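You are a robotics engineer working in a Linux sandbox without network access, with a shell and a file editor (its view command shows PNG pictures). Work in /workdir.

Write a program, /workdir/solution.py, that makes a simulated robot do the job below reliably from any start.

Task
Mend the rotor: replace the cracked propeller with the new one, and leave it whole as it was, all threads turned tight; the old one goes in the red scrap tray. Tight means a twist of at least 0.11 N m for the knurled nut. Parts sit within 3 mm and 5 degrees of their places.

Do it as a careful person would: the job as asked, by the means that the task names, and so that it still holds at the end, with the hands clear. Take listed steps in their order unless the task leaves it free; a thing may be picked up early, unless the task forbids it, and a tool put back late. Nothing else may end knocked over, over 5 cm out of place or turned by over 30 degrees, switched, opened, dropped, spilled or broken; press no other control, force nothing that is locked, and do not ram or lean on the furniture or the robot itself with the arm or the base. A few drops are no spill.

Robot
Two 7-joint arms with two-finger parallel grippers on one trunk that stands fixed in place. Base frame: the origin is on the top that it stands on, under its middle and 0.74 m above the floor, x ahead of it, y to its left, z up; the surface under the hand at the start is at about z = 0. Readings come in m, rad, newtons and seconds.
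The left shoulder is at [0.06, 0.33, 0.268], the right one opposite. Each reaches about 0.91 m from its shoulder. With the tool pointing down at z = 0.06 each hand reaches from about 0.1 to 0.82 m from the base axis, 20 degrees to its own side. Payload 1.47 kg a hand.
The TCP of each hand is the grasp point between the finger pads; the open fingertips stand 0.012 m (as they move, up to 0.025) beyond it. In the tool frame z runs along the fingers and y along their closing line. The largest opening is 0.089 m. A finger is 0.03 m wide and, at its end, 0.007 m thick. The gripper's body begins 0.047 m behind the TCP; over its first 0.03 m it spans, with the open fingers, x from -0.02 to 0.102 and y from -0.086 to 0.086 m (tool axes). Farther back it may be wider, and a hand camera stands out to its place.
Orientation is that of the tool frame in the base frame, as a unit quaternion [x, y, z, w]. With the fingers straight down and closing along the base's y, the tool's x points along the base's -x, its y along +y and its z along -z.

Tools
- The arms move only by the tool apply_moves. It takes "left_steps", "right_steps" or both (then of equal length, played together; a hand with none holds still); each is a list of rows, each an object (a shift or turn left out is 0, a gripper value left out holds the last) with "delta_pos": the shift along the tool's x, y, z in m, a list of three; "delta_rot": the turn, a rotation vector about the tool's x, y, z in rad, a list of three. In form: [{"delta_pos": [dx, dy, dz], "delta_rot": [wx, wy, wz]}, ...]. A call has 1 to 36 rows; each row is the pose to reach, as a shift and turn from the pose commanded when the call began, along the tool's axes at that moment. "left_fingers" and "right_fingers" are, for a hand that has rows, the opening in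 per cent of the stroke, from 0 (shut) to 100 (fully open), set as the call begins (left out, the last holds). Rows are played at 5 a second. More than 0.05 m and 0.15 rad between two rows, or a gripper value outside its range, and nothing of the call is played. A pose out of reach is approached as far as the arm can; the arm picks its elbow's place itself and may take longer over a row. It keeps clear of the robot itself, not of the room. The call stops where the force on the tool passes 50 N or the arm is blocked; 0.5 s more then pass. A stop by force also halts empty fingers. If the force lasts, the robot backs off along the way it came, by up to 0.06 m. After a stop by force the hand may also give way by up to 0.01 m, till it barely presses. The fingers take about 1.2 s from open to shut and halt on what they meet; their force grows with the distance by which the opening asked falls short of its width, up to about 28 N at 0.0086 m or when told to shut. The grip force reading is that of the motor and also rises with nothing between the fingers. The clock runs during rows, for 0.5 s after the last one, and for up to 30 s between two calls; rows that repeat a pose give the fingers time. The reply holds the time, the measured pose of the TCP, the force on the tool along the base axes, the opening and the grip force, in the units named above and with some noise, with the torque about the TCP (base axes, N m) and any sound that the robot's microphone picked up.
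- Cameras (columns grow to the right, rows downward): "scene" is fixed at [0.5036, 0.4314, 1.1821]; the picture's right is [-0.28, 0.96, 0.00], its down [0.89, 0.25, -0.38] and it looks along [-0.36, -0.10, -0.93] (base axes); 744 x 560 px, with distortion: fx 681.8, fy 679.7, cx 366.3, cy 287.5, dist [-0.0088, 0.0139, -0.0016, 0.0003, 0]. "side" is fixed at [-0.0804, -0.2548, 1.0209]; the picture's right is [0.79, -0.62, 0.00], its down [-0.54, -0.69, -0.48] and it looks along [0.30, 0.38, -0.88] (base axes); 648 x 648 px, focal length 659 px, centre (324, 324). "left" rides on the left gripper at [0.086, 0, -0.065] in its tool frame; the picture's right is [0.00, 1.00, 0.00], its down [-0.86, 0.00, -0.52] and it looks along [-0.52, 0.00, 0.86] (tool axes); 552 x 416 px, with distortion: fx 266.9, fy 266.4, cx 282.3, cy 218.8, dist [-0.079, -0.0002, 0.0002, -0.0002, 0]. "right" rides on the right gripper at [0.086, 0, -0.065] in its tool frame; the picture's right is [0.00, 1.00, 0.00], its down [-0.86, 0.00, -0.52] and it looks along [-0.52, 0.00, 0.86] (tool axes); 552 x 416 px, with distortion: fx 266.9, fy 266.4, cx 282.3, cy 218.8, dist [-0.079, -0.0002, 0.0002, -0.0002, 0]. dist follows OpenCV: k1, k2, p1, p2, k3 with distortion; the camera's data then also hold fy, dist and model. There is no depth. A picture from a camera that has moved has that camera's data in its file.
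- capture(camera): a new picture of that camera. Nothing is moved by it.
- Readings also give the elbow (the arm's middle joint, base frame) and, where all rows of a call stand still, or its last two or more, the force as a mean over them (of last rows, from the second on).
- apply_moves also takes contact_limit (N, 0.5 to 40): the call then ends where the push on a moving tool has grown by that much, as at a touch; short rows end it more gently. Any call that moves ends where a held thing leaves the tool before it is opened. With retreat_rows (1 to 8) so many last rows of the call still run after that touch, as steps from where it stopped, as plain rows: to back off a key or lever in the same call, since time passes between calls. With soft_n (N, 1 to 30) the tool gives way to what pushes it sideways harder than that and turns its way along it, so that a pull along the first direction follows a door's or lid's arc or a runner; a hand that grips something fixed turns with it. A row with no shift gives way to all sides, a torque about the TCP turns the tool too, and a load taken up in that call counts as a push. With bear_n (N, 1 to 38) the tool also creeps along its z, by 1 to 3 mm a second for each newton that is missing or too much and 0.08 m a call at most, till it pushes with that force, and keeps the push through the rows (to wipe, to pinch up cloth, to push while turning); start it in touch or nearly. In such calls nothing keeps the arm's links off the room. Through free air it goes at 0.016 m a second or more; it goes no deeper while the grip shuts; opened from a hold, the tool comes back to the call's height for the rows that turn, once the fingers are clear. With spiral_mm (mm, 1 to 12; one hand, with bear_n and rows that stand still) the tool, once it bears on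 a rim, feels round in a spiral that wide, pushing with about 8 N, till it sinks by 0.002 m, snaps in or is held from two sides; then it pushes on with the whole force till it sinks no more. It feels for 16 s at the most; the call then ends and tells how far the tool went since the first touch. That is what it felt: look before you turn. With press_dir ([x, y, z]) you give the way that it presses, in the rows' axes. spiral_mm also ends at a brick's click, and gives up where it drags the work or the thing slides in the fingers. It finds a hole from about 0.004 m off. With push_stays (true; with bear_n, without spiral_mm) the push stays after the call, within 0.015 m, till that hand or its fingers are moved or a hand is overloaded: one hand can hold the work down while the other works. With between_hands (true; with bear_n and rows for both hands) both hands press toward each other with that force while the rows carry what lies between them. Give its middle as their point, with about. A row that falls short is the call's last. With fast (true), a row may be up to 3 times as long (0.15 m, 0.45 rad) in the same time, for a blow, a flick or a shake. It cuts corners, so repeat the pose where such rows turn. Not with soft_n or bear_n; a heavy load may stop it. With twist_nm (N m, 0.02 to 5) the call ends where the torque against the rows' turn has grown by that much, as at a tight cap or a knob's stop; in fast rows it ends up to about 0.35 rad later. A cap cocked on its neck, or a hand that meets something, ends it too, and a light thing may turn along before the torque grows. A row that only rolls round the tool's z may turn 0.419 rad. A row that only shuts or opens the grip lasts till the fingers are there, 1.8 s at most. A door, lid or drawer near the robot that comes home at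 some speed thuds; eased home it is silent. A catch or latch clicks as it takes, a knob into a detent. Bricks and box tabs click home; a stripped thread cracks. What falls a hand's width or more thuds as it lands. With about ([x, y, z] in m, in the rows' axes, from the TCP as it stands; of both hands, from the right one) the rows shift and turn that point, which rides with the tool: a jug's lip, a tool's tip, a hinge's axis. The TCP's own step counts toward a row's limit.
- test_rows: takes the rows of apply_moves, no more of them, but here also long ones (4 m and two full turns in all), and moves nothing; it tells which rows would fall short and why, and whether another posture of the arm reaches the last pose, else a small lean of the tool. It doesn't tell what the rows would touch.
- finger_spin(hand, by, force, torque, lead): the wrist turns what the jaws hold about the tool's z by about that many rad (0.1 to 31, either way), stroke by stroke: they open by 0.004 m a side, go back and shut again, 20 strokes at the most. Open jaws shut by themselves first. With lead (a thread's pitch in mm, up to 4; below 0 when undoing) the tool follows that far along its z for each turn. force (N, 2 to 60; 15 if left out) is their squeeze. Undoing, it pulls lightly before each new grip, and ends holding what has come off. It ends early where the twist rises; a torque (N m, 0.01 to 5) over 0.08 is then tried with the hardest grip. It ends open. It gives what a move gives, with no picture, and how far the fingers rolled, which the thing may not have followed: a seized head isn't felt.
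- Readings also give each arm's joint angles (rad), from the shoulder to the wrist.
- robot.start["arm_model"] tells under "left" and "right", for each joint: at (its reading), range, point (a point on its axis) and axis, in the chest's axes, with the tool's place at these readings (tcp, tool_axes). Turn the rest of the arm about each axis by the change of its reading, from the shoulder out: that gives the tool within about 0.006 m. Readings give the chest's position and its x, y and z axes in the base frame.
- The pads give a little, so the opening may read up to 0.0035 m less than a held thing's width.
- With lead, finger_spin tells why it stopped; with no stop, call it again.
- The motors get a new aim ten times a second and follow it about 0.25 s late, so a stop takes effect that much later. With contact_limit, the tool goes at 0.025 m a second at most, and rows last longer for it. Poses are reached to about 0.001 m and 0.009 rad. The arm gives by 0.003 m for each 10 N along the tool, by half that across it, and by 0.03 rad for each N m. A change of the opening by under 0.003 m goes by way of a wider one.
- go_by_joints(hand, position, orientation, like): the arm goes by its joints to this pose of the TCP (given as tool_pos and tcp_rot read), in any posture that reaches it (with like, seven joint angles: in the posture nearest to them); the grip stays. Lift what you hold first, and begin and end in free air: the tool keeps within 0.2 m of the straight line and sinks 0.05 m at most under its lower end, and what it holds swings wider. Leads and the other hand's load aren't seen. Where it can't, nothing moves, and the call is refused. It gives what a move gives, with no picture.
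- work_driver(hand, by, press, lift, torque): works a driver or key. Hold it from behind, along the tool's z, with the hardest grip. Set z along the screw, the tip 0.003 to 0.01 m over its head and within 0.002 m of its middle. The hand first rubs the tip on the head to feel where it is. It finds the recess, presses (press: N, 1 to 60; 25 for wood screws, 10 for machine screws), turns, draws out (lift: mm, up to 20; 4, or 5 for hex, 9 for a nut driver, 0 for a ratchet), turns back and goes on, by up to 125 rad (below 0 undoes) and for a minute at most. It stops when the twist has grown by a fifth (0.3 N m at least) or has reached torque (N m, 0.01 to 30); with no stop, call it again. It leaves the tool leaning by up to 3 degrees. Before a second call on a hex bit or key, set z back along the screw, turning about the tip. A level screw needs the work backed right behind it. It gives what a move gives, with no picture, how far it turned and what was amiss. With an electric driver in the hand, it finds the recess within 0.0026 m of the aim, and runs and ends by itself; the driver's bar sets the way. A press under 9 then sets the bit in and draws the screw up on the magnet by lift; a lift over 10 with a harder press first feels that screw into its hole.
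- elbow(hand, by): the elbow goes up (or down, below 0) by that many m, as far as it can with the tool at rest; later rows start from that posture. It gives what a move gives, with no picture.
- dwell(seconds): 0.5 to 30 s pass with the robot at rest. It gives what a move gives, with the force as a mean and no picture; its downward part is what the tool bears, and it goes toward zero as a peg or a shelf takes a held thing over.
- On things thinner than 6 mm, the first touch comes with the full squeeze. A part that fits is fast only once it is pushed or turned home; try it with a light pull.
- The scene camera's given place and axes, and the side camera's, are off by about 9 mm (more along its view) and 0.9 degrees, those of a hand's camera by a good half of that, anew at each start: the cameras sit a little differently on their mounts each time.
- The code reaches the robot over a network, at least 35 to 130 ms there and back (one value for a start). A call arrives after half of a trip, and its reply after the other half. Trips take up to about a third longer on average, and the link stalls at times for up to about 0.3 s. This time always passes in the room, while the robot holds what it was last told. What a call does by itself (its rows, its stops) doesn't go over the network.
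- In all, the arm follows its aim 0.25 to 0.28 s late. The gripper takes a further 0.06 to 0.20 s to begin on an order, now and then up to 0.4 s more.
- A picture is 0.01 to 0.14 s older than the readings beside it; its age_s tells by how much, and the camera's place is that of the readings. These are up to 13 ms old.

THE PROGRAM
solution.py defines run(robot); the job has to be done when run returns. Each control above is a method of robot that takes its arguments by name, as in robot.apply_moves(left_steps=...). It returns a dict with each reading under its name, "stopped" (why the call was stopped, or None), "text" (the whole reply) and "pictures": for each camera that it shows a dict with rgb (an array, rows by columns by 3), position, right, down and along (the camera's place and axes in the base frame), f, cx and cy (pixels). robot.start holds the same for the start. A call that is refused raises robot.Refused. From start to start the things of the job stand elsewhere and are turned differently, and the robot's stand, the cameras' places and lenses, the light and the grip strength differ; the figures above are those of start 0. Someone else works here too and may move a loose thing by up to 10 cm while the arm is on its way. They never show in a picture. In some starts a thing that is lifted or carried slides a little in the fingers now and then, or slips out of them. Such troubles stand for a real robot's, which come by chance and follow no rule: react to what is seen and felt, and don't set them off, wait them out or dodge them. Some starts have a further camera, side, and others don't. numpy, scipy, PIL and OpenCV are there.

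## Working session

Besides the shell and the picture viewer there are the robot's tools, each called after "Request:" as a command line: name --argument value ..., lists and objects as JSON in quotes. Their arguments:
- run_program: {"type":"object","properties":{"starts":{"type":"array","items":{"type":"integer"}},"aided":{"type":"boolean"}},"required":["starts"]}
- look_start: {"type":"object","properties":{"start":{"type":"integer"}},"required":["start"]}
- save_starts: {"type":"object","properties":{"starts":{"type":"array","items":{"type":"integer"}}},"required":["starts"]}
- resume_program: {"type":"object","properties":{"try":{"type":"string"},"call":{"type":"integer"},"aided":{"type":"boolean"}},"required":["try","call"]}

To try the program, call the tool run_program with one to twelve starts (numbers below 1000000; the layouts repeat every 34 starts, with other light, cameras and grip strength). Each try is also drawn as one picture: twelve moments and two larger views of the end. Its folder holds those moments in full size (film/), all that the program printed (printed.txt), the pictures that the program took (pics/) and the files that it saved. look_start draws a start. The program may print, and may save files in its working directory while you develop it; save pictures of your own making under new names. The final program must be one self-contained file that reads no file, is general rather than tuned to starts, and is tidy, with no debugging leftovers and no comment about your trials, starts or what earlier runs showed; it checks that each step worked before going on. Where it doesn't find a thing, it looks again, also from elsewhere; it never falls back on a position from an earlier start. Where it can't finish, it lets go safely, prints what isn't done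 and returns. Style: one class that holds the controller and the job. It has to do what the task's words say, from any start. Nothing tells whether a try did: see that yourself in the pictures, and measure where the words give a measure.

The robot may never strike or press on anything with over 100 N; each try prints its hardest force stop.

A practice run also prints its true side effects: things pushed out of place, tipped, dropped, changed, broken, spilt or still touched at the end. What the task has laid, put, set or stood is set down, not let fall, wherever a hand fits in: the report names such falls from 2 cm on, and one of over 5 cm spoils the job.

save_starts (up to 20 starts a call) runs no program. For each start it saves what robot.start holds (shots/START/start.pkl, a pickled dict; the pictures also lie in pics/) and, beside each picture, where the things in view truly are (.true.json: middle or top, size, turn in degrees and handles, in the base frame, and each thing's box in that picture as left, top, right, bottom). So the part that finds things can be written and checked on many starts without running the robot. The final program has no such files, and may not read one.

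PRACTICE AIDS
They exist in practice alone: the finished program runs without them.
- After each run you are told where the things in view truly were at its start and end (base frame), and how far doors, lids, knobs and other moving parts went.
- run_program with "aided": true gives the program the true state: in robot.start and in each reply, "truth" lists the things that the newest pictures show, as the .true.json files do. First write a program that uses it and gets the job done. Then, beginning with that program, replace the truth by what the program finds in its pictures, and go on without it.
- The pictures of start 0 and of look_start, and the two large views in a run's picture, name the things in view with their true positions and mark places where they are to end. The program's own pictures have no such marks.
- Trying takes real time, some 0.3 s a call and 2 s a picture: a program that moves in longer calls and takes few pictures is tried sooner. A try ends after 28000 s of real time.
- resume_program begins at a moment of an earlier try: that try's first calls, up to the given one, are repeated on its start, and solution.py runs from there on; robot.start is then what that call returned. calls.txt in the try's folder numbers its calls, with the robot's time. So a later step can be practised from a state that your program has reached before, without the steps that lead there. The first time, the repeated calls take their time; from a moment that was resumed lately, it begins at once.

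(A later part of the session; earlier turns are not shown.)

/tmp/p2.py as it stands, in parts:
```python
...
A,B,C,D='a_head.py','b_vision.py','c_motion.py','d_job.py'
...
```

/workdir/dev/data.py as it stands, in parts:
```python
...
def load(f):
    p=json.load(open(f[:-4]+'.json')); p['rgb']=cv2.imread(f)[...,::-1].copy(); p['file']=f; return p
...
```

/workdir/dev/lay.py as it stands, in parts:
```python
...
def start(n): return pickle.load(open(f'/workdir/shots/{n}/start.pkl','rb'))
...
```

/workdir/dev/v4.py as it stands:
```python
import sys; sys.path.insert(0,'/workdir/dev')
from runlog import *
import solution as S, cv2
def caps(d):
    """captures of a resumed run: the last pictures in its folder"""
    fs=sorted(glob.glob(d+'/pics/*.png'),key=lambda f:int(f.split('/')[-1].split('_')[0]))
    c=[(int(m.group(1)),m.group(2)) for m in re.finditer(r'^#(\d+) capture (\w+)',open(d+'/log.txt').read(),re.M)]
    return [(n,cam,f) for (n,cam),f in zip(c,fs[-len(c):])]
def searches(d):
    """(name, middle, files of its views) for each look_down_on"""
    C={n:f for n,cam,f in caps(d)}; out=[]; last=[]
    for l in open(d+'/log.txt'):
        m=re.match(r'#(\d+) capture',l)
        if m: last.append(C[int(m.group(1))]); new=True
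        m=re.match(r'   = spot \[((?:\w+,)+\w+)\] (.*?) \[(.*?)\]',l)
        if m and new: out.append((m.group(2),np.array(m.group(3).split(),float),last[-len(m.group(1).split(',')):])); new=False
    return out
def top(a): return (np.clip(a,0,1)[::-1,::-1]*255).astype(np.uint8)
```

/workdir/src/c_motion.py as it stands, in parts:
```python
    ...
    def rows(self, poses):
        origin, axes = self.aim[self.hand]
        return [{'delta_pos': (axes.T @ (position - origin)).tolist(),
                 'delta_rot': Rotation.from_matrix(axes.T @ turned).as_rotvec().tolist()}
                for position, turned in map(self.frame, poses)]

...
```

```bash
cd /workdir; cat > dev/eye.py <<'E'
import pickle, glob, numpy as np
from scipy.spatial.transform import Rotation as R
np.set_printoptions(precision=4, suppress=True, linewidth=200)
for f in sorted(glob.glob('shots/*/start.pkl'), key=lambda s:int(s.split('/')[1]))[:40]:
    d=pickle.load(open(f,'rb')); out=[]
    for h in ('left','right'):
        p=d['pictures'][h]; A=R.from_quat(d[h+'_tcp_rot']).as_matrix()
        out.append(A.T@(np.array(p['position'])-d[h+'_tool_pos'])); out.append(A.T@np.array(p['along']))
    print(f.split('/')[1], *out)
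E
python3 dev/eye.py; for d in runs/059_* runs/063_*; do echo $d $(grep -B1 "= sight_load" $d/log.txt | grep measure | awk '{for(i=1;i<=NF;i++) if($i=="->") print $(i-2)}' | tr '\n' ' '); done
```

```text
0 [ 0.0862 -0.0006 -0.065 ] [-0.5181 -0.0013  0.8553] [ 0.0854 -0.0002 -0.0658] [-0.5184 -0.0014  0.8552]
1 [ 0.0859  0.0005 -0.0648] [-0.5178 -0.0009  0.8555] [ 0.0869  0.0009 -0.0656] [-0.5178 -0.0007  0.8555]
2 [ 0.0868 -0.0004 -0.0651] [-0.5165  0.0002  0.8563] [ 0.086  -0.0007 -0.0656] [-0.5164  0.0004  0.8563]
3 [ 0.0871 -0.0002 -0.0648] [-0.5181 -0.0002  0.8554] [ 0.086  -0.0011 -0.0656] [-0.5186 -0.0002  0.855 ]
4 [ 0.0859  0.0007 -0.0649] [-0.5176  0.0008  0.8556] [ 0.0868  0.0004 -0.0652] [-0.5175  0.0011  0.8557]
5 [ 0.0868 -0.0001 -0.065 ] [-0.5164 -0.0015  0.8563] [ 0.0865 -0.0009 -0.0655] [-0.5165 -0.0014  0.8563]
6 [ 0.0865 -0.0005 -0.0649] [-0.5175  0.0013  0.8557] [ 0.0858 -0.0004 -0.0653] [-0.5169  0.0021  0.856 ]
7 [ 0.087   0.0004 -0.0648] [-0.5174  0.0008  0.8558] [ 0.087  -0.0007 -0.0657] [-0.5165  0.0008  0.8563]
8 [ 0.0864 -0.0006 -0.0648] [-0.5169  0.0003  0.8561] [ 0.0856 -0.0009 -0.0656] [-0.5176  0.0003  0.8557]
9 [ 0.0872  0.0002 -0.065 ] [-0.5171 -0.0003  0.8559] [ 0.0867 -0.001  -0.0657] [-0.5172 -0.0005  0.8559]
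10 [ 0.0855 -0.0002 -0.0649] [-0.5185  0.0012  0.8551] [ 0.086   0.0008 -0.0661] [-0.5182  0.0009  0.8553]
11 [ 0.0869  0.     -0.0648] [-0.5177 -0.0022  0.8556] [ 0.0862 -0.0014 -0.0659] [-0.5173 -0.0017  0.8558]
12 [ 0.0864 -0.0008 -0.0651] [-0.5166 -0.0005  0.8562] [ 0.085  -0.0007 -0.0661] [-0.5168 -0.0005  0.8561]
13 [ 0.0862  0.0008 -0.0647] [-0.5161  0.0005  0.8566] [ 0.0873  0.0003 -0.0655] [-0.5163  0.0004  0.8565]
14 [ 0.0861  0.0007 -0.065 ] [-0.5152 -0.0009  0.8571] [ 0.0872  0.0007 -0.0657] [-0.5155 -0.0009  0.8569]
15 [ 0.0866  0.0011 -0.0653] [-0.5171 -0.0001  0.8559] [ 0.0875  0.     -0.0659] [-0.517  -0.0005  0.856 ]
16 [ 0.0858  0.     -0.0648] [-0.5169 -0.0009  0.856 ] [ 0.0863  0.001  -0.0653] [-0.517  -0.0008  0.856 ]
17 [ 0.0862 -0.0011 -0.065 ] [-0.5174 -0.0003  0.8557] [ 0.0852  0.0001 -0.0656] [-0.5172 -0.0001  0.8558]
18 [ 0.0857  0.0006 -0.0649] [-0.5182  0.0011  0.8553] [ 0.0865  0.001  -0.0659] [-0.5186  0.0008  0.855 ]
19 [ 0.0864  0.0009 -0.065 ] [-0.5181 -0.0006  0.8553] [ 0.0874 -0.0001 -0.0659] [-0.5178 -0.0008  0.8555]
20 [ 0.087  -0.0004 -0.0651] [-0.5175 -0.0009  0.8557] [ 0.0865 -0.0009 -0.0658] [-0.5175 -0.0005  0.8557]
21 [ 0.0859 -0.0008 -0.0647] [-0.5178 -0.0007  0.8555] [ 0.0854 -0.0002 -0.0658] [-0.5177 -0.0002  0.8556]
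22 [ 0.0869  0.0009 -0.0648] [-0.5182 -0.0002  0.8553] [ 0.0871 -0.001  -0.0655] [-0.5176  0.0002  0.8556]
23 [ 0.0863  0.0008 -0.0649] [-0.5156  0.001   0.8568] [ 0.0872  0.0002 -0.0657] [-0.5158  0.0008  0.8567]
24 [ 0.0866 -0.0002 -0.065 ] [-0.5165  0.0002  0.8563] [ 0.0865 -0.0008 -0.0655] [-0.5166  0.0001  0.8562]
25 [ 0.0886 -0.001  -0.0637] [-0.5186  0.0008  0.8551] [ 0.0853 -0.0007 -0.0658] [-0.5181  0.0008  0.8553]
26 [ 0.0857  0.0001 -0.0648] [-0.5165 -0.0008  0.8563] [ 0.086   0.0009 -0.0656] [-0.5163 -0.0002  0.8564]
27 [ 0.0858  0.0005 -0.065 ] [-0.5171 -0.0014  0.856 ] [ 0.0866  0.0008 -0.0655] [-0.517  -0.0017  0.8559]
28 [ 0.0863  0.0004 -0.065 ] [-0.5183  0.0015  0.8552] [ 0.0872 -0.0001 -0.0655] [-0.5177  0.0007  0.8556]
29 [ 0.0863 -0.0007 -0.065 ] [-0.5174  0.0001  0.8557] [ 0.0853 -0.0001 -0.0655] [-0.5173  0.0006  0.8559]
30 [ 0.0858  0.0004 -0.0649] [-0.5166 -0.001   0.8562] [ 0.0859  0.0009 -0.0644] [-0.5177 -0.0007  0.8556]
31 [ 0.0852 -0.0002 -0.0648] [-0.5165 -0.0001  0.8563] [ 0.0859  0.0015 -0.0659] [-0.5168  0.      0.8561]
32 [ 0.0863  0.0008 -0.0647] [-0.5182  0.0026  0.8552] [ 0.0871 -0.0002 -0.0651] [-0.5185  0.0025  0.8551]
33 [ 0.0866  0.0008 -0.065 ] [-0.5169  0.0001  0.8561] [ 0.087  -0.0001 -0.0659] [-0.5171  0.0004  0.8559]
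runs/059_start112 -0.0003 0.0004 0.0003 0.0887 0.0007 0.0894 0.0009 0.0841 0.0010 0.0861
runs/059_start113 -0.0002 0.0002 0.0003 0.0006 0.0921 0.0003 0.0904 0.0010 0.0848 0.0005 0.0859
runs/059_start114 -0.0000 -0.0002 0.0008 0.0893 0.0008 0.0897 0.0008 0.0007 0.0901 0.0006 0.0891 0.0007 0.0846 0.0008 0.0003 0.0847
runs/059_start115 0.0001 -0.0000 -0.0001 -0.0005 0.0007 0.0878 0.0005 0.0885 0.0010 0.0008 0.0906 0.0008 0.0902
runs/059_start116 -0.0001 0.0005 0.0900 0.0009 0.0894 0.0008 0.0853 0.0002 0.0851
runs/059_start117 0.0002 -0.0005 0.0005 0.0885 0.0004 0.0907 0.0009 0.0859 0.0008 0.0011 0.0006 0.0842
runs/059_start118 0.0001 -0.0002 -0.0000 0.0002 0.0000 0.0874 0.0004 0.0898 0.0005 0.0862 0.0007 0.0841
runs/059_start119 -0.0000 0.0004 0.0008 0.0877 0.0010 0.0005 0.0908 0.0007 0.0007 0.0843 0.0008 0.0007 0.0865
runs/059_start120 0.0001 -0.0003 0.0011 0.0924 0.0005 0.0876 0.0009 0.0853 0.0002 0.0848
runs/059_start121 0.0001 0.0001 0.0002 0.0883 0.0007
runs/059_start122 -0.0004 -0.0003 0.0002 0.0866 0.0004 0.0896 0.0001 0.0845 0.0007 0.0852
runs/059_start123 -0.0001 -0.0002
runs/063_start2013 -0.0035 0.0846 -0.0034 0.0847 -0.0034 0.0805 -0.0033 0.0803 -0.0031 0.0812
runs/063_start2017 0.0001 -0.0002 0.0005 0.0899 0.0005 0.0889 0.0004 0.0847 0.0002 0.0846
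```

Request:
save_starts --starts '[2006,2007,2008,2009,2010,2011,2012,2013,2014,2015,2016,2017,41,109]'

```text
shots/2006: start.pkl, pics/000_scene.true.json, pics/000_right.true.json, pics/000_left.true.json, pics/000_side.true.json
shots/2007: start.pkl, pics/000_scene.true.json, pics/000_right.true.json, pics/000_left.true.json, pics/000_side.true.json
shots/2008: start.pkl, pics/000_scene.true.json, pics/000_right.true.json, pics/000_left.true.json, pics/000_side.true.json
shots/2009: start.pkl, pics/000_scene.true.json, pics/000_right.true.json, pics/000_left.true.json, pics/000_side.true.json
shots/2010: start.pkl, pics/000_scene.true.json, pics/000_right.true.json, pics/000_left.true.json, pics/000_side.true.json
shots/2011: start.pkl, pics/000_scene.true.json, pics/000_right.true.json, pics/000_left.true.json, pics/000_side.true.json
shots/2012: start.pkl, pics/000_scene.true.json, pics/000_right.true.json, pics/000_left.true.json, pics/000_side.true.json
shots/2013: start.pkl, pics/000_scene.true.json, pics/000_right.true.json, pics/000_left.true.json, pics/000_side.true.json
shots/2014: start.pkl, pics/000_scene.true.json, pics/000_right.true.json, pics/000_left.true.json, pics/000_side.true.json
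shots/2015: start.pkl, pics/000_scene.true.json, pics/000_right.true.json, pics/000_left.true.json, pics/000_side.true.json
shots/2016: start.pkl, pics/000_scene.true.json, pics/000_right.true.json, pics/000_left.true.json, pics/000_side.true.json
shots/2017: start.pkl, pics/000_scene.true.json, pics/000_right.true.json, pics/000_left.true.json, pics/000_side.true.json
shots/41: start.pkl, pics/000_scene.true.json, pics/000_right.true.json, pics/000_left.true.json, pics/000_side.true.json
shots/109: start.pkl, pics/000_scene.true.json, pics/000_right.true.json, pics/000_left.true.json, pics/000_side.true.json
```

```bash
cd /workdir; sed -i 's/\[:40\]/[34:]/' dev/eye.py; python3 dev/eye.py; python3 - <<'E'
import pickle
d=pickle.load(open('/workdir/shots/2013/start.pkl','rb'))
print([k for k in d]); print({k:v for k,v in d['pictures']['right'].items() if k!='rgb'}); print(d['text'][:3000])
E
```

```text
41 [ 0.0857 -0.0004 -0.0651] [-0.5174 -0.0001  0.8557] [ 0.0856  0.0009 -0.0656] [-0.5178 -0.0003  0.8555]
109 [ 0.0868 -0.0006 -0.0649] [-0.5166  0.0002  0.8562] [ 0.0853 -0.0005 -0.0657] [-0.5167  0.0004  0.8562]
2006 [ 0.0873  0.0001 -0.0649] [-0.5161  0.0002  0.8566] [ 0.0872 -0.0014 -0.0654] [-0.5163  0.0003  0.8564]
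2007 [ 0.086  -0.0009 -0.0653] [-0.5163  0.0004  0.8564] [ 0.0853  0.0002 -0.0655] [-0.5162  0.0001  0.8565]
2008 [ 0.0857 -0.0008 -0.0651] [-0.5164  0.0001  0.8564] [ 0.0847  0.0006 -0.0649] [-0.5163  0.0005  0.8564]
2009 [ 0.0865  0.001  -0.0646] [-0.5179 -0.0001  0.8555] [ 0.0868 -0.0002 -0.0655] [-0.5173  0.0008  0.8558]
2010 [ 0.0872 -0.0001 -0.0652] [-0.517  -0.0011  0.856 ] [ 0.0864 -0.0012 -0.0656] [-0.5174 -0.0013  0.8558]
2011 [ 0.0867  0.0004 -0.0649] [-0.5169  0.0002  0.856 ] [ 0.0872  0.0003 -0.0653] [-0.5174  0.0007  0.8558]
2012 [ 0.0866 -0.0007 -0.0648] [-0.5165  0.      0.8562] [ 0.0859 -0.0006 -0.0655] [-0.5171 -0.0001  0.8559]
2013 [ 0.0859  0.0005 -0.065 ] [-0.5166 -0.0011  0.8562] [ 0.084   0.0012 -0.0615] [-0.5167 -0.001   0.8561]
2014 [ 0.0855  0.0001 -0.065 ] [-0.5171 -0.0023  0.8559] [ 0.0863  0.0011 -0.0657] [-0.5168 -0.0023  0.8561]
2015 [ 0.0855  0.0003 -0.0652] [-0.5169 -0.0007  0.856 ] [ 0.0869  0.001  -0.0656] [-0.517  -0.001   0.8559]
2016 [ 0.0869 -0.0002 -0.0649] [-0.5171  0.0013  0.8559] [ 0.0863 -0.0011 -0.0657] [-0.5171  0.0015  0.856 ]
2017 [ 0.086   0.0006 -0.0648] [-0.5177  0.      0.8555] [ 0.0865  0.0011 -0.0654] [-0.5178 -0.0001  0.8555]
['stopped', 'text', 't', 'left_tool_pos', 'left_tcp_rot', 'left_wrist_force', 'left_moment', 'left_opening', 'left_gripper_force', 'left_joint angles', 'left_elbow', 'right_tool_pos', 'right_tcp_rot', 'right_wrist_force', 'right_moment', 'right_opening', 'right_gripper_force', 'right_joint angles', 'right_elbow', 'chest position', 'chest axes', 'pictures', 'arm_model']
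{'position': array([ 0.274 , -0.5002,  0.4005]), 'right': array([ 1.0e-04,  1.0e+00, -1.1e-03]), 'down': array([8.561e-01, 5.000e-04, 5.167e-01]), 'along': array([ 0.5167, -0.001 , -0.8561]), 'f': 266.9, 'cx': 282.3, 'cy': 218.8, 'fy': 266.4, 'dist': array([-0.079 , -0.0002,  0.0002, -0.0002,  0.    ]), 'model': 'radial', 'age_s': 0.02}
t: 0.0
left_tool_pos: [0.3861, -0.0669, 0.3363]
left_tcp_rot: [0.0, 1.0, 0.0, 0.0]
left_wrist_force: [0.4, 0.0, -0.3]
left_moment: [-0.01, -0.04, 0.01]
left_opening: 0.0887
left_gripper_force: 0.1
left_joint angles: [0.808, 0.122, 0.082, 1.585, -0.01, 1.436, -2.251]
left_elbow: [0.1173, 0.2642, 0.5548]
right_tool_pos: [0.358, -0.5014, 0.339]
right_tcp_rot: [0.0, 1.0, 0.0, 0.0]
right_wrist_force: [-0.5, 0.3, -0.1]
right_moment: [0.0, -0.02, -0.01]
right_opening: 0.0887
right_gripper_force: 0.1
right_joint angles: [-1.03, -0.503, 0.386, 2.155, 0.183, 1.459, 2.433]
right_elbow: [0.0256, -0.2332, 0.5478]
chest position: [0.0002, 0.0001, 0.2681]
chest axes: [[1.0, 0.0, 0.0], [0.0, 1.0, 0.0], [0.0, 0.0, 1.0]]
```

```bash
cd /workdir; cat > dev/eye2.py <<'E'
import re, json, glob, sys, numpy as np
np.set_printoptions(precision=2, suppress=True, linewidth=200)
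for run in sys.argv[1:]:
    L=open(f'runs/{run}/log.txt').read().split('\n'); last={}; rows={'left':[],'right':[]}
    for l in L:
        m=re.match(r'#(\d+) t=\d+ ([LR]) n=(\d+) .*?\[([-\d., e]+)\] psi ([-\d.]+)',l)
        if m: last[m[2]]=(np.array(eval('['+m[4]+']')),np.radians(float(m[5])),int(m[1]))
        m=re.match(r'#(\d+) capture (left|right)',l)
        if m and m[2][0].upper() in last:
            f=glob.glob(f'runs/{run}/pics/{int(m[1]):03d}_{m[2]}.json')
            if not f: continue
            j=json.load(open(f[0])); p,psi,n=last[m[2][0].upper()]
            d=np.array(j['position'])-p; a=np.array([np.cos(psi),np.sin(psi)]); b=np.array([-a[1],a[0]])
            rows[m[2]].append([d[:2]@a*1000,d[:2]@b*1000,d[2]*1000,np.degrees(psi),1000*(np.arcsin(j['along'][2])+np.arcsin(0.856)),j.get('age_s',0)*100])
    for h,r in rows.items():
        if r:
            r=np.array(r); print(run,h,len(r),'median',np.median(r,0)[[0,1,2,4]],'mad',1.48*np.median(abs(r-np.median(r,0)),0)[[0,1,2,4]])
    if len(sys.argv)==2: print(np.array(rows['right'])[:45])
E
ls runs/063_start2013/pics | head -4; python3 dev/eye2.py 063_start2013; python3 dev/eye2.py 063_start2017 059_start112 059_start113 059_start120 059_start116
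```

```text
000_left.json
000_left.png
000_right.json
000_right.png
063_start2013 right 2 median [  52.35 -103.06  -61.5    -0.48] mad [ 46.25 150.63 181.89   0.14]
[[  83.6    -1.29   61.4  -164.5    -0.39    2.3 ]
 [  21.1  -204.84 -184.4   -28.2    -0.58    4.1 ]]
063_start2017 left 1 median [218.56 104.3  -43.8   -0.97] mad [0. 0. 0. 0.]
063_start2017 right 4 median [-70.33   7.31  63.55  -1.55] mad [115.32 116.39  91.24   1.44]
059_start112 right 16 median [-1.62 47.94 65.95  0.58] mad [ 81.15 159.83  46.4    2.43]
059_start113 left 1 median [-711.56  230.21   85.2     3.09] mad [0. 0. 0. 0.]
059_start113 right 11 median [-28.42 -18.2   66.9    0.39] mad [ 77.09 136.7   86.58   1.72]
059_start120 left 1 median [176.95  -6.31  -3.     4.62] mad [0. 0. 0. 0.]
059_start120 right 4 median [70.26 40.31 95.45 -1.07] mad [ 85.68 108.97  44.18   1.15]
059_start116 right 17 median [36.01  0.14 65.9  -0.39] mad [76.97 82.57  1.18  2.87]
```

```bash
cd /workdir; ls runs/063_start2013/pics | grep right.json | tr '\n' ' '; echo; grep "capture" runs/063_start2013/log.txt | tr '\n' ' ' | cut -c1-1500; echo; cat dev/m3.py | head -30
```

```text
000_right.json 006_right.json 010_right.json 013_right.json 017_right.json 041_right.json 053_right.json 056_right.json 060_right.json 063_right.json 067_right.json 089_right.json 098_right.json 102_right.json 1041_right.json 1043_right.json 105_right.json 108_right.json 112_right.json 192_right.json 267_right.json 297_right.json 315_right.json 325_right.json 339_right.json 341_right.json 354_right.json 357_right.json 360_right.json 363_right.json 390_right.json 392_right.json 397_right.json 414_right.json 427_right.json 429_right.json 434_right.json 441_right.json 452_right.json 454_right.json 459_right.json 469_right.json 528_right.json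 530_right.json 535_right.json 548_right.json 578_right.json 581_right.json 584_right.json 587_right.json 596_right.json 599_right.json 602_right.json 605_right.json 722_right.json 725_right.json 728_right.json 731_right.json 739_right.json 742_right.json 745_right.json 748_right.json 759_right.json 762_right.json 765_right.json 768_right.json 776_right.json 779_right.json 782_right.json 785_right.json 933_right.json 935_right.json 940_right.json 957_right.json 
#6 capture right #9 capture right #12 capture right #15 capture right #16 capture scene #17 capture side #21 capture scene #22 capture side #35 capture right #45 capture right #48 capture right #51 capture right #54 capture right #57 capture right #74 capture right #82 capture right #85 capture right #88 capture right #91 capture right #94 capture right #161 capture right #228 capture right #256 capture right #273 capture right #282 capture right #296 capture right #298 capture right #310 capture right #313 capture right #316 capture right #319 capture right #344 capture right #346 capture right #351 capture right #367 capture right #379 capture right #381 capture right #386 capture right #393 capture right #403 capture right #405 capture right #410 capture right #420 capture right #475 capture right #477 capture right #482 capture right #495 capture right #524 capture right #527 capture right #530 capture right #533 capture right #541 capture right #544 capture right #547 capture right #550 capture right #664 capture right #667 capture right #670 capture right #673 capture right #681 capture right #684 capture right #687 capture right #690 capture right #700 capture right #703 capture right #706 capture right #709 capture right #717 capture right #720 capture right #723 capture right #726 capture right #871 capture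 right #873 capture right #878 capture right #894 capture right #976 capture right #978 capture right 

from v4 import *
d=sys.argv[1]; ns=list(map(int,sys.argv[2:]))
C={n:f for n,c,f in caps('/workdir/runs/'+d)}
ims=[cv2.resize(cv2.imread(C[n]),(552,416)) for n in ns]
k=3 if len(ims)>4 else 2
while len(ims)%k: ims.append(ims[0]*0)
cv2.imwrite('/workdir/pics/m2.png',np.vstack([np.hstack(ims[i:i+k]) for i in range(0,len(ims),k)]))
```

```bash
cd /workdir; cat dev/v4.py | head -40; cd dev; python3 - <<'E'
s=open('eye2.py').read()
s=s.replace("import re,","from v4 import caps\nimport os; os.chdir('/workdir')\nimport re,").replace("    for l in L:","    C={n:f for n,c,f in caps('/workdir/runs/'+run)}\n    for l in L:").replace("""f=glob.glob(f'runs/{run}/pics/{int(m[1]):03d}_{m[2]}.json')""","f=[C[int(m[1])].replace('.png','.json')] if int(m[1]) in C else []")
open('eye2.py','w').write(s)
E
python3 eye2.py 063_start2013; python3 eye2.py 063_start2017 059_start112 059_start113 059_start120 059_start116
```

```text
import sys; sys.path.insert(0,'/workdir/dev')
from runlog import *
import solution as S, cv2
def caps(d):
    """captures of a resumed run: the last pictures in its folder"""
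    fs=sorted(glob.glob(d+'/pics/*.png'),key=lambda f:int(f.split('/')[-1].split('_')[0]))
    c=[(int(m.group(1)),m.group(2)) for m in re.finditer(r'^#(\d+) capture (\w+)',open(d+'/log.txt').read(),re.M)]
    return [(n,cam,f) for (n,cam),f in zip(c,fs[-len(c):])]
def searches(d):
    """(name, middle, files of its views) for each look_down_on"""
    C={n:f for n,cam,f in caps(d)}; out=[]; last=[]
    for l in open(d+'/log.txt'):
        m=re.match(r'#(\d+) capture',l)
        if m: last.append(C[int(m.group(1))]); new=True
        m=re.match(r'   = spot \[((?:\w+,)+\w+)\] (.*?) \[(.*?)\]',l)
        if m and new: out.append((m.group(2),np.array(m.group(3).split(),float),last[-len(m.group(1).split(',')):])); new=False
    return out
def top(a): return (np.clip(a,0,1)[::-1,::-1]*255).astype(np.uint8)
063_start2013 right 73 median [84.11  0.64 61.6   0.77] mad [0.86 0.66 0.3  2.  ]
[[  83.6    -1.29   61.4  -164.5    -0.39    2.3 ]
 [  82.8    -0.4    61.4   -75.6     0.      2.1 ]
 [  84.3     1.06   61.7    16.1     1.74    4.1 ]
 [  84.94   -0.16   61.7   104.7     0.97    2.6 ]
 [  83.78    1.36   61.6     2.9     1.55    2.9 ]
 [  82.59    0.64   61.8   -50.8    -2.52    3.1 ]
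 [  84.36    0.45   61.8    52.5     0.      2.6 ]
 [  84.33    1.28   61.2     0.9     3.86    3.3 ]
 [  82.9     0.77   61.6   -56.5    -0.77    2.4 ]
 [  84.5     0.45   61.5    58.      0.77    4.2 ]
 [  83.7     1.4    62.1    15.7    -2.52    3.8 ]
 [  82.77    0.87   61.9   -50.7    -2.33    4.1 ]
 [  84.68    0.63   61.5    52.2     2.7     4.3 ]
 [  84.22    1.07   61.8     0.7     2.7     2.9 ]
 [  83.01    0.58   61.4   -56.5    -0.77    2.  ]
 [  84.86    0.44   61.3    58.      4.43    4.7 ]
 [  84.43    0.55   62.     45.3    -4.27    3.9 ]
 [  83.32    1.74   61.7   -14.8    -0.77    2.7 ]
 [  83.71    1.41   61.3     0.2     2.32    4.8 ]
 [  83.48    1.36   61.4    -8.3     2.32    2.1 ]
 [  84.99    0.29   61.8    80.6     0.58    2.8 ]
 [  84.82    0.25   61.7    77.3     3.86    3.5 ]
 [  84.94    0.36   61.6    77.8     2.7     2.3 ]
 [  84.54    0.77   61.7    60.      0.39    3.2 ]
 [  83.38    0.81   61.6   -28.6    -0.77    4.3 ]
 [  82.93   -0.71   61.7  -120.5    -1.55    3.1 ]
 [  84.36   -1.02   61.8   150.6     0.      1.8 ]
 [  83.9    -1.19   61.8  -179.8     1.74    1.7 ]
 [  83.9    -0.99   61.6  -179.8    -0.39    2.2 ]
 [  83.79   -1.22   61.5  -179.3    -0.39    2.2 ]
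 [  84.8     0.1    62.1    90.2     1.93    3.9 ]
 [  83.7     1.25   61.5     0.1     1.74    3.6 ]
 [  84.      1.05   61.8     0.1     1.93    2.2 ]
 [  83.8     1.15   61.6     0.1     1.74    3.5 ]
 [  84.      1.15   61.6     0.1     1.93    2.7 ]
 [  84.36    0.9    61.8    45.3     1.35    1.8 ]
 [  84.43    0.7    61.5    45.2     1.16    1.8 ]
 [  84.43    0.98   61.6    45.2     1.93    2.1 ]
 [  85.      0.13   61.8    86.      2.12    2.  ]
 [  83.72    0.99   61.4   -14.5    -0.58    2.  ]
 [  83.28    1.09   61.8   -14.5    -0.58    4.1 ]
 [  83.55    1.26   61.7   -14.5    -0.39    4.3 ]
 [  85.22   -0.3    61.9    86.1     2.32    3.5 ]
 [  84.6    -0.65   61.4   152.3     1.74    2.  ]
 [  85.11    1.2    61.3    63.5     4.82    4.  ]]
063_start2017 left 14 median [86.35  0.42 64.9  -0.58] mad [0.31 0.53 0.15 1.  ]
063_start2017 right 38 median [86.21  0.34 65.4  -0.19] mad [0.65 0.49 0.3  2.29]
059_start112 left 10 median [86.9   0.56 64.9   1.55] mad [0.42 0.55 0.15 2.57]
059_start112 right 114 median [86.38  0.17 65.7   0.  ] mad [0.92 0.91 0.3  2.86]
059_start113 left 14 median [86.08  0.18 64.9   0.77] mad [0.4  0.39 0.3  2.14]
059_start113 right 95 median [86.13 -0.   65.4   0.97] mad [0.72 0.7  0.15 2.  ]
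059_start120 left 14 median [86.59  0.52 64.85  0.48] mad [0.22 0.26 0.3  2.58]
059_start120 right 53 median [85.9   0.25 65.6   0.19] mad [0.68 0.74 0.15 3.15]
059_start116 left 14 median [86.61 -0.29 65.   -0.39] mad [0.68 0.71 0.15 2.43]
059_start116 right 149 median [86.28 -0.28 65.7   0.19] mad [1.01 1.04 0.3  2.58]
```

```bash
cd /workdir/dev; cat > eye3.py <<'E'
from v4 import caps
import os; os.chdir('/workdir')
import re, json, sys, numpy as np
np.set_printoptions(precision=2, suppress=True, linewidth=200)
for run in sys.argv[1:]:
    L=open(f'runs/{run}/log.txt').read().split('\n'); last={}; rows={'left':[],'right':[]}
    try: C={n:f for n,c,f in caps('/workdir/runs/'+run)}
    except Exception: continue
    est=None; tr=[]
    for l in L:
        m=re.match(r'#(\d+) t=\d+ (?:\w{5})?([LR]) n=(\d+) .*?\[([-\d., e]+)\] psi ([-\d.]+)',l)
        if m: last[m[2]]=np.array(eval('['+m[4]+']'))
        m=re.match(r'#(\d+) capture (left|right)',l)
        if m and m[2][0].upper() in last and int(m[1]) in C:
            j=json.load(open(C[int(m[1])].replace('.png','.json')))
            rows[m[2]].append((np.array([j['right'],j['down'],j['along']]).T,np.array(j['position'])-last[m[2][0].upper()]))
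        m=re.match(r'   = calibrate <lambda> .* 0.0825 .*-> \[(.*)\]',l)
        if m and est is None: est=np.array(m[1].split(),float)
    for h,r in rows.items():
        if len(r)>8:
            A=np.vstack([np.hstack([a,np.eye(3)[:,:2]]) for a,d in r]); b=np.concatenate([d for a,d in r])*1000
            x=np.linalg.lstsq(A,b,rcond=None)[0]; res=(b-A@x).reshape(-1,3)
            print(run,h,len(r),'eye',x[:3],'bias',x[3:],'rms',res.std(0),'max',abs(res).max(0), 'rotor', est[:2]*1000 if est is not None else '')
E
python3 eye3.py 063_start2013 063_start2017 $(cd ../runs; ls -d 059_* 055_*)
```

```text
063_start2013 right 73 eye [ -0.02 -39.87 -96.15] bias [-0.13  1.04] rms [0.17 0.15 0.21] max [0.41 0.48 0.57] rotor [ 194.6 -149. ]
063_start2017 left 14 eye [  -0.01  -40.32 -100.13] bias [0.48 0.24] rms [0.15 0.13 0.18] max [0.34 0.3  0.33] rotor [244.6 300.7]
063_start2017 right 38 eye [   0.05  -40.12 -100.55] bias [-0.17  0.61] rms [0.12 0.18 0.17] max [0.31 0.4  0.48] rotor [244.6 300.7]
055_start100 left 10 eye [   0.06  -40.38 -100.3 ] bias [-0.73  0.21] rms [0.11 0.07 0.17] max [0.2  0.12 0.4 ] rotor [244.2 299.4]
055_start100 right 38 eye [   0.01  -40.01 -100.72] bias [-0.59 -0.63] rms [0.14 0.16 0.16] max [0.38 0.43 0.49] rotor [244.2 299.4]
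055_start101 left 16 eye [   0.02  -40.35 -100.15] bias [ 0.45 -0.31] rms [0.11 0.19 0.19] max [0.23 0.47 0.44] rotor [195.2 250.8]
055_start101 right 38 eye [   0.    -39.93 -100.73] bias [0.56 0.66] rms [0.12 0.18 0.15] max [0.29 0.4  0.38] rotor [195.2 250.8]
055_start102 left 16 eye [  -0.03  -40.29 -100.24] bias [ 0.15 -0.74] rms [0.16 0.15 0.19] max [0.37 0.27 0.5 ] rotor [196.1 249.6]
055_start102 right 38 eye [  -0.03  -40.01 -100.76] bias [ 1.01 -0.31] rms [0.15 0.14 0.19] max [0.37 0.36 0.45] rotor [196.1 249.6]
055_start103 left 14 eye [  -0.05  -40.39 -100.16] bias [ 0.57 -0.3 ] rms [0.13 0.14 0.11] max [0.28 0.27 0.22] rotor [245.5 300.7]
055_start103 right 49 eye [  -0.05  -40.03 -100.73] bias [0.63 0.62] rms [0.15 0.17 0.18] max [0.39 0.37 0.44] rotor [245.5 300.7]
055_start104 left 10 eye [  -0.16  -40.43 -100.16] bias [-0.4  -0.34] rms [0.13 0.15 0.18] max [0.25 0.23 0.34] rotor [245.1 299.2]
055_start104 right 51 eye [  -0.13  -40.07 -100.68] bias [ 0.37 -0.74] rms [0.14 0.14 0.19] max [0.44 0.36 0.52] rotor [245.1 299.2]
055_start105 left 10 eye [  -0.05  -40.95 -100.25] bias [-0.72 -0.53] rms [0.1  0.18 0.17] max [0.16 0.34 0.39] rotor [245.3 249. ]
055_start105 right 36 eye [   0.03  -39.9  -100.92] bias [ 0.36 -1.03] rms [0.15 0.15 0.14] max [0.37 0.41 0.35] rotor [245.3 249. ]
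055_start106 left 14 eye [   0.06  -40.3  -100.15] bias [-0.65 -0.05] rms [0.14 0.19 0.15] max [0.4  0.37 0.34] rotor [244.9 299.2]
055_start106 right 38 eye [   0.11  -39.97 -100.75] bias [-0.14 -0.97] rms [0.14 0.15 0.2 ] max [0.35 0.3  0.49] rotor [244.9 299.2]
055_start107 left 17 eye [   0.08  -40.26 -100.33] bias [0.43 0.69] rms [0.16 0.14 0.15] max [0.26 0.24 0.25] rotor [243.9 300.8]
055_start107 right 47 eye [   0.08  -39.85 -100.93] bias [-0.89  0.72] rms [0.13 0.16 0.13] max [0.31 0.41 0.4 ] rotor [243.9 300.8]
055_start108 left 14 eye [   0.13  -40.2  -100.13] bias [-0.01 -0.69] rms [0.11 0.17 0.14] max [0.27 0.32 0.33] rotor [246.  300.3]
055_start108 right 38 eye [  -0.02  -39.8  -100.99] bias [1.08 0.06] rms [0.2  0.15 0.16] max [0.53 0.39 0.4 ] rotor [246.  300.3]
055_start109 right 39 eye [   0.03  -39.8  -100.96] bias [ 0.93 -0.69] rms [0.16 0.15 0.13] max [0.3  0.35 0.35] rotor [ 195.7 -150.5]
055_start110 left 10 eye [  -0.05  -40.43 -100.19] bias [0.67 0.2 ] rms [0.16 0.13 0.12] max [0.32 0.27 0.22] rotor [244.9 300.8]
055_start110 right 46 eye [  -0.1   -40.04 -100.61] bias [0.02 0.81] rms [0.12 0.17 0.18] max [0.28 0.37 0.5 ] rotor [244.9 300.8]
055_start111 right 39 eye [   0.01  -40.09 -100.63] bias [-0.66 -0.34] rms [0.13 0.16 0.19] max [0.39 0.4  0.38] rotor [ 313.8 -251.4]
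059_start112 left 10 eye [  -0.03  -40.26 -100.22] bias [0.78 0.32] rms [0.17 0.12 0.16] max [0.29 0.24 0.32] rotor [244.7 301.4]
059_start112 right 114 eye [   0.01  -39.9  -100.88] bias [-0.09  1.07] rms [0.17 0.14 0.16] max [0.4  0.34 0.44] rotor [244.7 301.4]
059_start113 left 14 eye [  -0.1   -40.32 -100.27] bias [-0.2   0.57] rms [0.11 0.2  0.17] max [0.21 0.39 0.38] rotor [244.  300.2]
059_start113 right 95 eye [  -0.08  -40.04 -100.67] bias [-0.81 -0.06] rms [0.17 0.16 0.17] max [0.53 0.42 0.56] rotor [244.  300.2]
059_start114 left 78 eye [  -0.06  -40.27 -100.21] bias [-0.77 -0.16] rms [0.14 0.16 0.15] max [0.31 0.48 0.38] rotor [244.8 199.2]
059_start114 right 353 eye [  -0.06  -39.94 -100.84] bias [-0.03 -1.  ] rms [0.15 0.16 0.16] max [0.57 0.52 0.52] rotor [244.8 199.2]
059_start115 left 42 eye [   0.1   -40.26 -100.2 ] bias [0.34 0.72] rms [0.12 0.15 0.17] max [0.4  0.4  0.31] rotor [243.9 251. ]
059_start115 right 588 eye [   0.06  -39.88 -100.89] bias [-0.85  0.73] rms [0.15 0.15 0.18] max [0.57 0.59 0.51] rotor [243.9 251. ]
059_start116 left 14 eye [  -0.08  -40.28 -100.2 ] bias [-0.13 -0.78] rms [0.12 0.14 0.2 ] max [0.2  0.27 0.35] rotor [245.6 250.1]
059_start116 right 149 eye [  -0.09  -39.91 -100.84] bias [ 0.88 -0.18] rms [0.16 0.16 0.18] max [0.43 0.47 0.52] rotor [245.6 250.1]
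059_start117 left 28 eye [  -0.    -40.27 -100.25] bias [ 0.52 -0.51] rms [0.15 0.15 0.22] max [0.3  0.3  0.45] rotor [195.6 300.5]
059_start117 right 115 eye [  -0.02  -39.92 -100.84] bias [0.7  0.54] rms [0.16 0.16 0.16] max [0.43 0.45 0.48] rotor [195.6 300.5]
059_start118 left 33 eye [   0.    -40.37 -100.1 ] bias [-0.6  -0.16] rms [0.17 0.15 0.16] max [0.35 0.34 0.4 ] rotor [244.9 299.4]
059_start118 right 157 eye [  -0.07  -40.   -100.7 ] bias [ 0.08 -0.85] rms [0.14 0.14 0.15] max [0.35 0.33 0.42] rotor [244.9 299.4]
059_start119 left 14 eye [   0.05  -40.39 -100.26] bias [0.59 0.6 ] rms [0.16 0.15 0.13] max [0.32 0.27 0.27] rotor [194.2 251.3]
059_start119 right 112 eye [  -0.05  -39.89 -100.96] bias [-0.55  1.05] rms [0.16 0.15 0.14] max [0.39 0.46 0.43] rotor [194.2 251.3]
059_start120 left 14 eye [  -0.07  -40.28 -100.17] bias [0.13 0.7 ] rms [0.17 0.15 0.17] max [0.4  0.46 0.37] rotor [194.1 250.7]
059_start120 right 53 eye [  -0.12  -39.98 -100.75] bias [-0.78  0.57] rms [0.17 0.16 0.21] max [0.55 0.38 1.05] rotor [194.1 250.7]
059_start121 left 38 eye [  -0.1   -40.36 -100.13] bias [-0.32 -0.46] rms [0.15 0.14 0.16] max [0.32 0.37 0.43] rotor [245.5 299.6]
059_start121 right 45 eye [  -0.05  -40.08 -100.6 ] bias [ 0.58 -0.56] rms [0.16 0.14 0.2 ] max [0.57 0.31 0.52] rotor [245.5 299.6]
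059_start122 left 14 eye [   0.09  -40.36 -100.07] bias [0.17 0.77] rms [0.09 0.13 0.17] max [0.18 0.21 0.28] rotor [194.1 250.7]
059_start122 right 200 eye [   0.01  -40.05 -100.66] bias [-0.71  0.41] rms [0.15 0.17 0.14] max [0.51 0.43 0.47] rotor [194.1 250.7]
059_start123 left 23 eye [  -0.03  -40.28 -100.25] bias [ 0.03 -0.92] rms [0.17 0.17 0.13] max [0.38 0.33 0.24] rotor [195.8 299.7]
059_start123 right 46 eye [  -0.04  -39.89 -100.94] bias [ 1.   -0.24] rms [0.15 0.14 0.15] max [0.41 0.38 0.34] rotor [195.8 299.7]
```

```bash
cd /workdir; sed -n 1036,1056p runs/063_start2013/log.txt | cut -c1-330; grep -n "50 N\|passed" runs/063_start2013/log.txt | cut -c1-300; cat runs/062_start2017/printed.txt runs/063_start2017/printed.txt
```

```text
>> start_thread second nut -1.4966 1.5034
#891 t=1460 R n=2 {'cl': 4} [0.195, -0.1731, 0.1217] psi 0.3 F [-0.7, 0.6, 0.0] Mz 0.0 op 0.0211  q 0.53 -0.95 0.40 3.04 E -0.13 -0.42 0.48
#892 t=1462 R n=5  [0.1949, -0.1715, 0.1209] psi 86.0 F [0.6, -0.6, 0.8] Mz 0.0 op 0.0211  q 0.81 -0.90 0.06 3.05 E -0.08 -0.47 0.49
#893 t=1463 R n=3 {'cl': 4} [0.1957, -0.1717, 0.1169] psi 86.0 F [0.4, 0.8, 0.0] Mz 0.01 op 0.0211  q 0.81 -0.89 0.06 3.06 E -0.08 -0.47 0.49
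#894 capture right
   T knurled nut [0.196, -0.171, 0.094] 161.0 0;
   = measure right second nut [ 0.1948 -0.1712  1.5032] 0.0812 0.0050 -> [ 0.1954 -0.1736  1.5032]
   = sight_load -> [-0.0006 -0.    ]
#895 t=1464 R n=3  [0.196, -0.1709, 0.1165] psi 86.0 F [0.2, 0.5, -1.0] Mz -0.02 op 0.0211  q 0.81 -0.88 0.06 3.06 E -0.08 -0.47 0.50
#896 t=1467 R n=13 {'cl': 2.5} [0.1956, -0.1701, 0.1027] psi 86.0 F [0.3, 0.1, 0.6] Mz 0.0 op 0.0211 ['row 11: touch'] q 0.82 -0.84 0.07 3.08 E -0.07 -0.46 0.50
#897 t=1470 R n=9 {'bear_n': 3} [0.1947, -0.1714, 0.1026] psi -43.2 F [-0.3, -0.4, 3.1] Mz 0.02 op 0.0211 ['row 9: the force on the tool passed its limit at 50 N (the readings are from after the stop); c=m'] q 0.42 -0.92 0.56 3.05 E -0.14 -0.38 0.48
#898 t=1471 R n=5 {'cl': 5} [0.1947, -0.1716, 0.1026] psi -43.3 F [1.0, 0.5, -0.1] Mz -0.05 op 0.0211 ['row 4: touch'] q 0.43 -0.93 0.56 3.06 E -0.14 -0.39 0.48
#899 t=1473 R n=5 {'f': 34.04} [0.1947, -0.1717, 0.1025] psi -43.1 F [0.6, -0.1, 0.2] Mz -0.02 op 0.0305  q 0.43 -0.93 0.56 3.06 E -0.14 -0.39 0.48
#900 t=1474 R n=3  [0.1945, -0.1718, 0.1063] psi -43.1 F [-0.4, -1.1, 0.0] Mz 0.05 op 0.0305  q 0.43 -0.94 0.55 3.06 E -0.14 -0.39 0.48
#901 t=1475 R n=3  [0.1944, -0.1719, 0.1062] psi -43.1 F [-0.2, 0.6, 1.1] Mz -0.02 op 0.0305  q 0.43 -0.94 0.55 3.06 E -0.14 -0.39 0.48
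#902 t=1478 R n=10 {'f': 34.04} [0.1946, -0.1709, 0.102] psi 86.4 F [0.6, 0.6, 0.2] Mz -0.04 op 0.0305  q 0.83 -0.85 0.05 3.09 E -0.07 -0.46 0.50
#903 t=1480 R n=4 {'f': 0.0} [0.1949, -0.1709, 0.102] psi 86.3 F [2.3, -0.6, 2.0] Mz -0.02 op 0.0221  q 0.83 -0.84 0.05 3.09 E -0.07 -0.46 0.50
#904 t=1482 R n=9 {'twist_nm': 0.08} [0.195, -0.1728, 0.1012] psi -86.0 F [2.2, -7.5, 4.6] Mz -0.02 op 0.0221  q 0.33 -0.99 0.69 3.05 E -0.16 -0.37 0.46
#905 t=1486 R n=12 {'f': 34.04} [0.1941, -0.171, 0.1014] psi 86.6 F [0.6, 0.0, -1.2] Mz 0.02 op 0.0301  q 0.85 -0.84 0.02 3.09 E -0.06 -0.47 0.50
#906 t=1488 R n=4 {'f': 0.0} [0.1951, -0.1711, 0.1019] psi 86.5 F [2.6, -0.2, 0.0] Mz 0.01 op 0.0211  q 0.85 -0.85 0.02 3.09 E -0.06 -0.47 0.50
#907 t=1490 R n=9 {'twist_nm': 0.08} [0.1952, -0.1728, 0.1012] psi -85.9 F [2.4, -5.6, 0.7] Mz 0.02 op 0.0211  q 0.33 -0.98 0.69 3.05 E -0.16 -0.37 0.46
1046:#897 t=1470 R n=9 {'bear_n': 3} [0.1947, -0.1714, 0.1026] psi -43.2 F [-0.3, -0.4, 3.1] Mz 0.02 op 0.0211 ['row 9: the force on the tool passed its limit at 50 N (the readings are from after the stop); c=m'] q 0.42 -0.92 0.56 3.05 E -0.14 -0.38 0.48
Trying again: too few clear views to check the hand camera by.
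Trying again: too few clear views to check the hand camera by.
Trying again: too few clear views to check the hand camera by.
Trying again: too few clear views to check the hand camera by.
Trying again: too few clear views to check the hand camera by.
Trying again: too few clear views to check the hand camera by.
Trying again: too few clear views to check the hand camera by.
Stopped: too few clear views to check the hand camera by. Not done: scrap the cracked propeller; fit the new propeller; fit the plate; screw on the first nut; screw on the second nut; tighten the first nut; tighten the second nut; fit the spinner.
The rotor is mended and the cracked propeller lies in the scrap tray.
calls 635 sim 1148 real 1197 cpu 51
```

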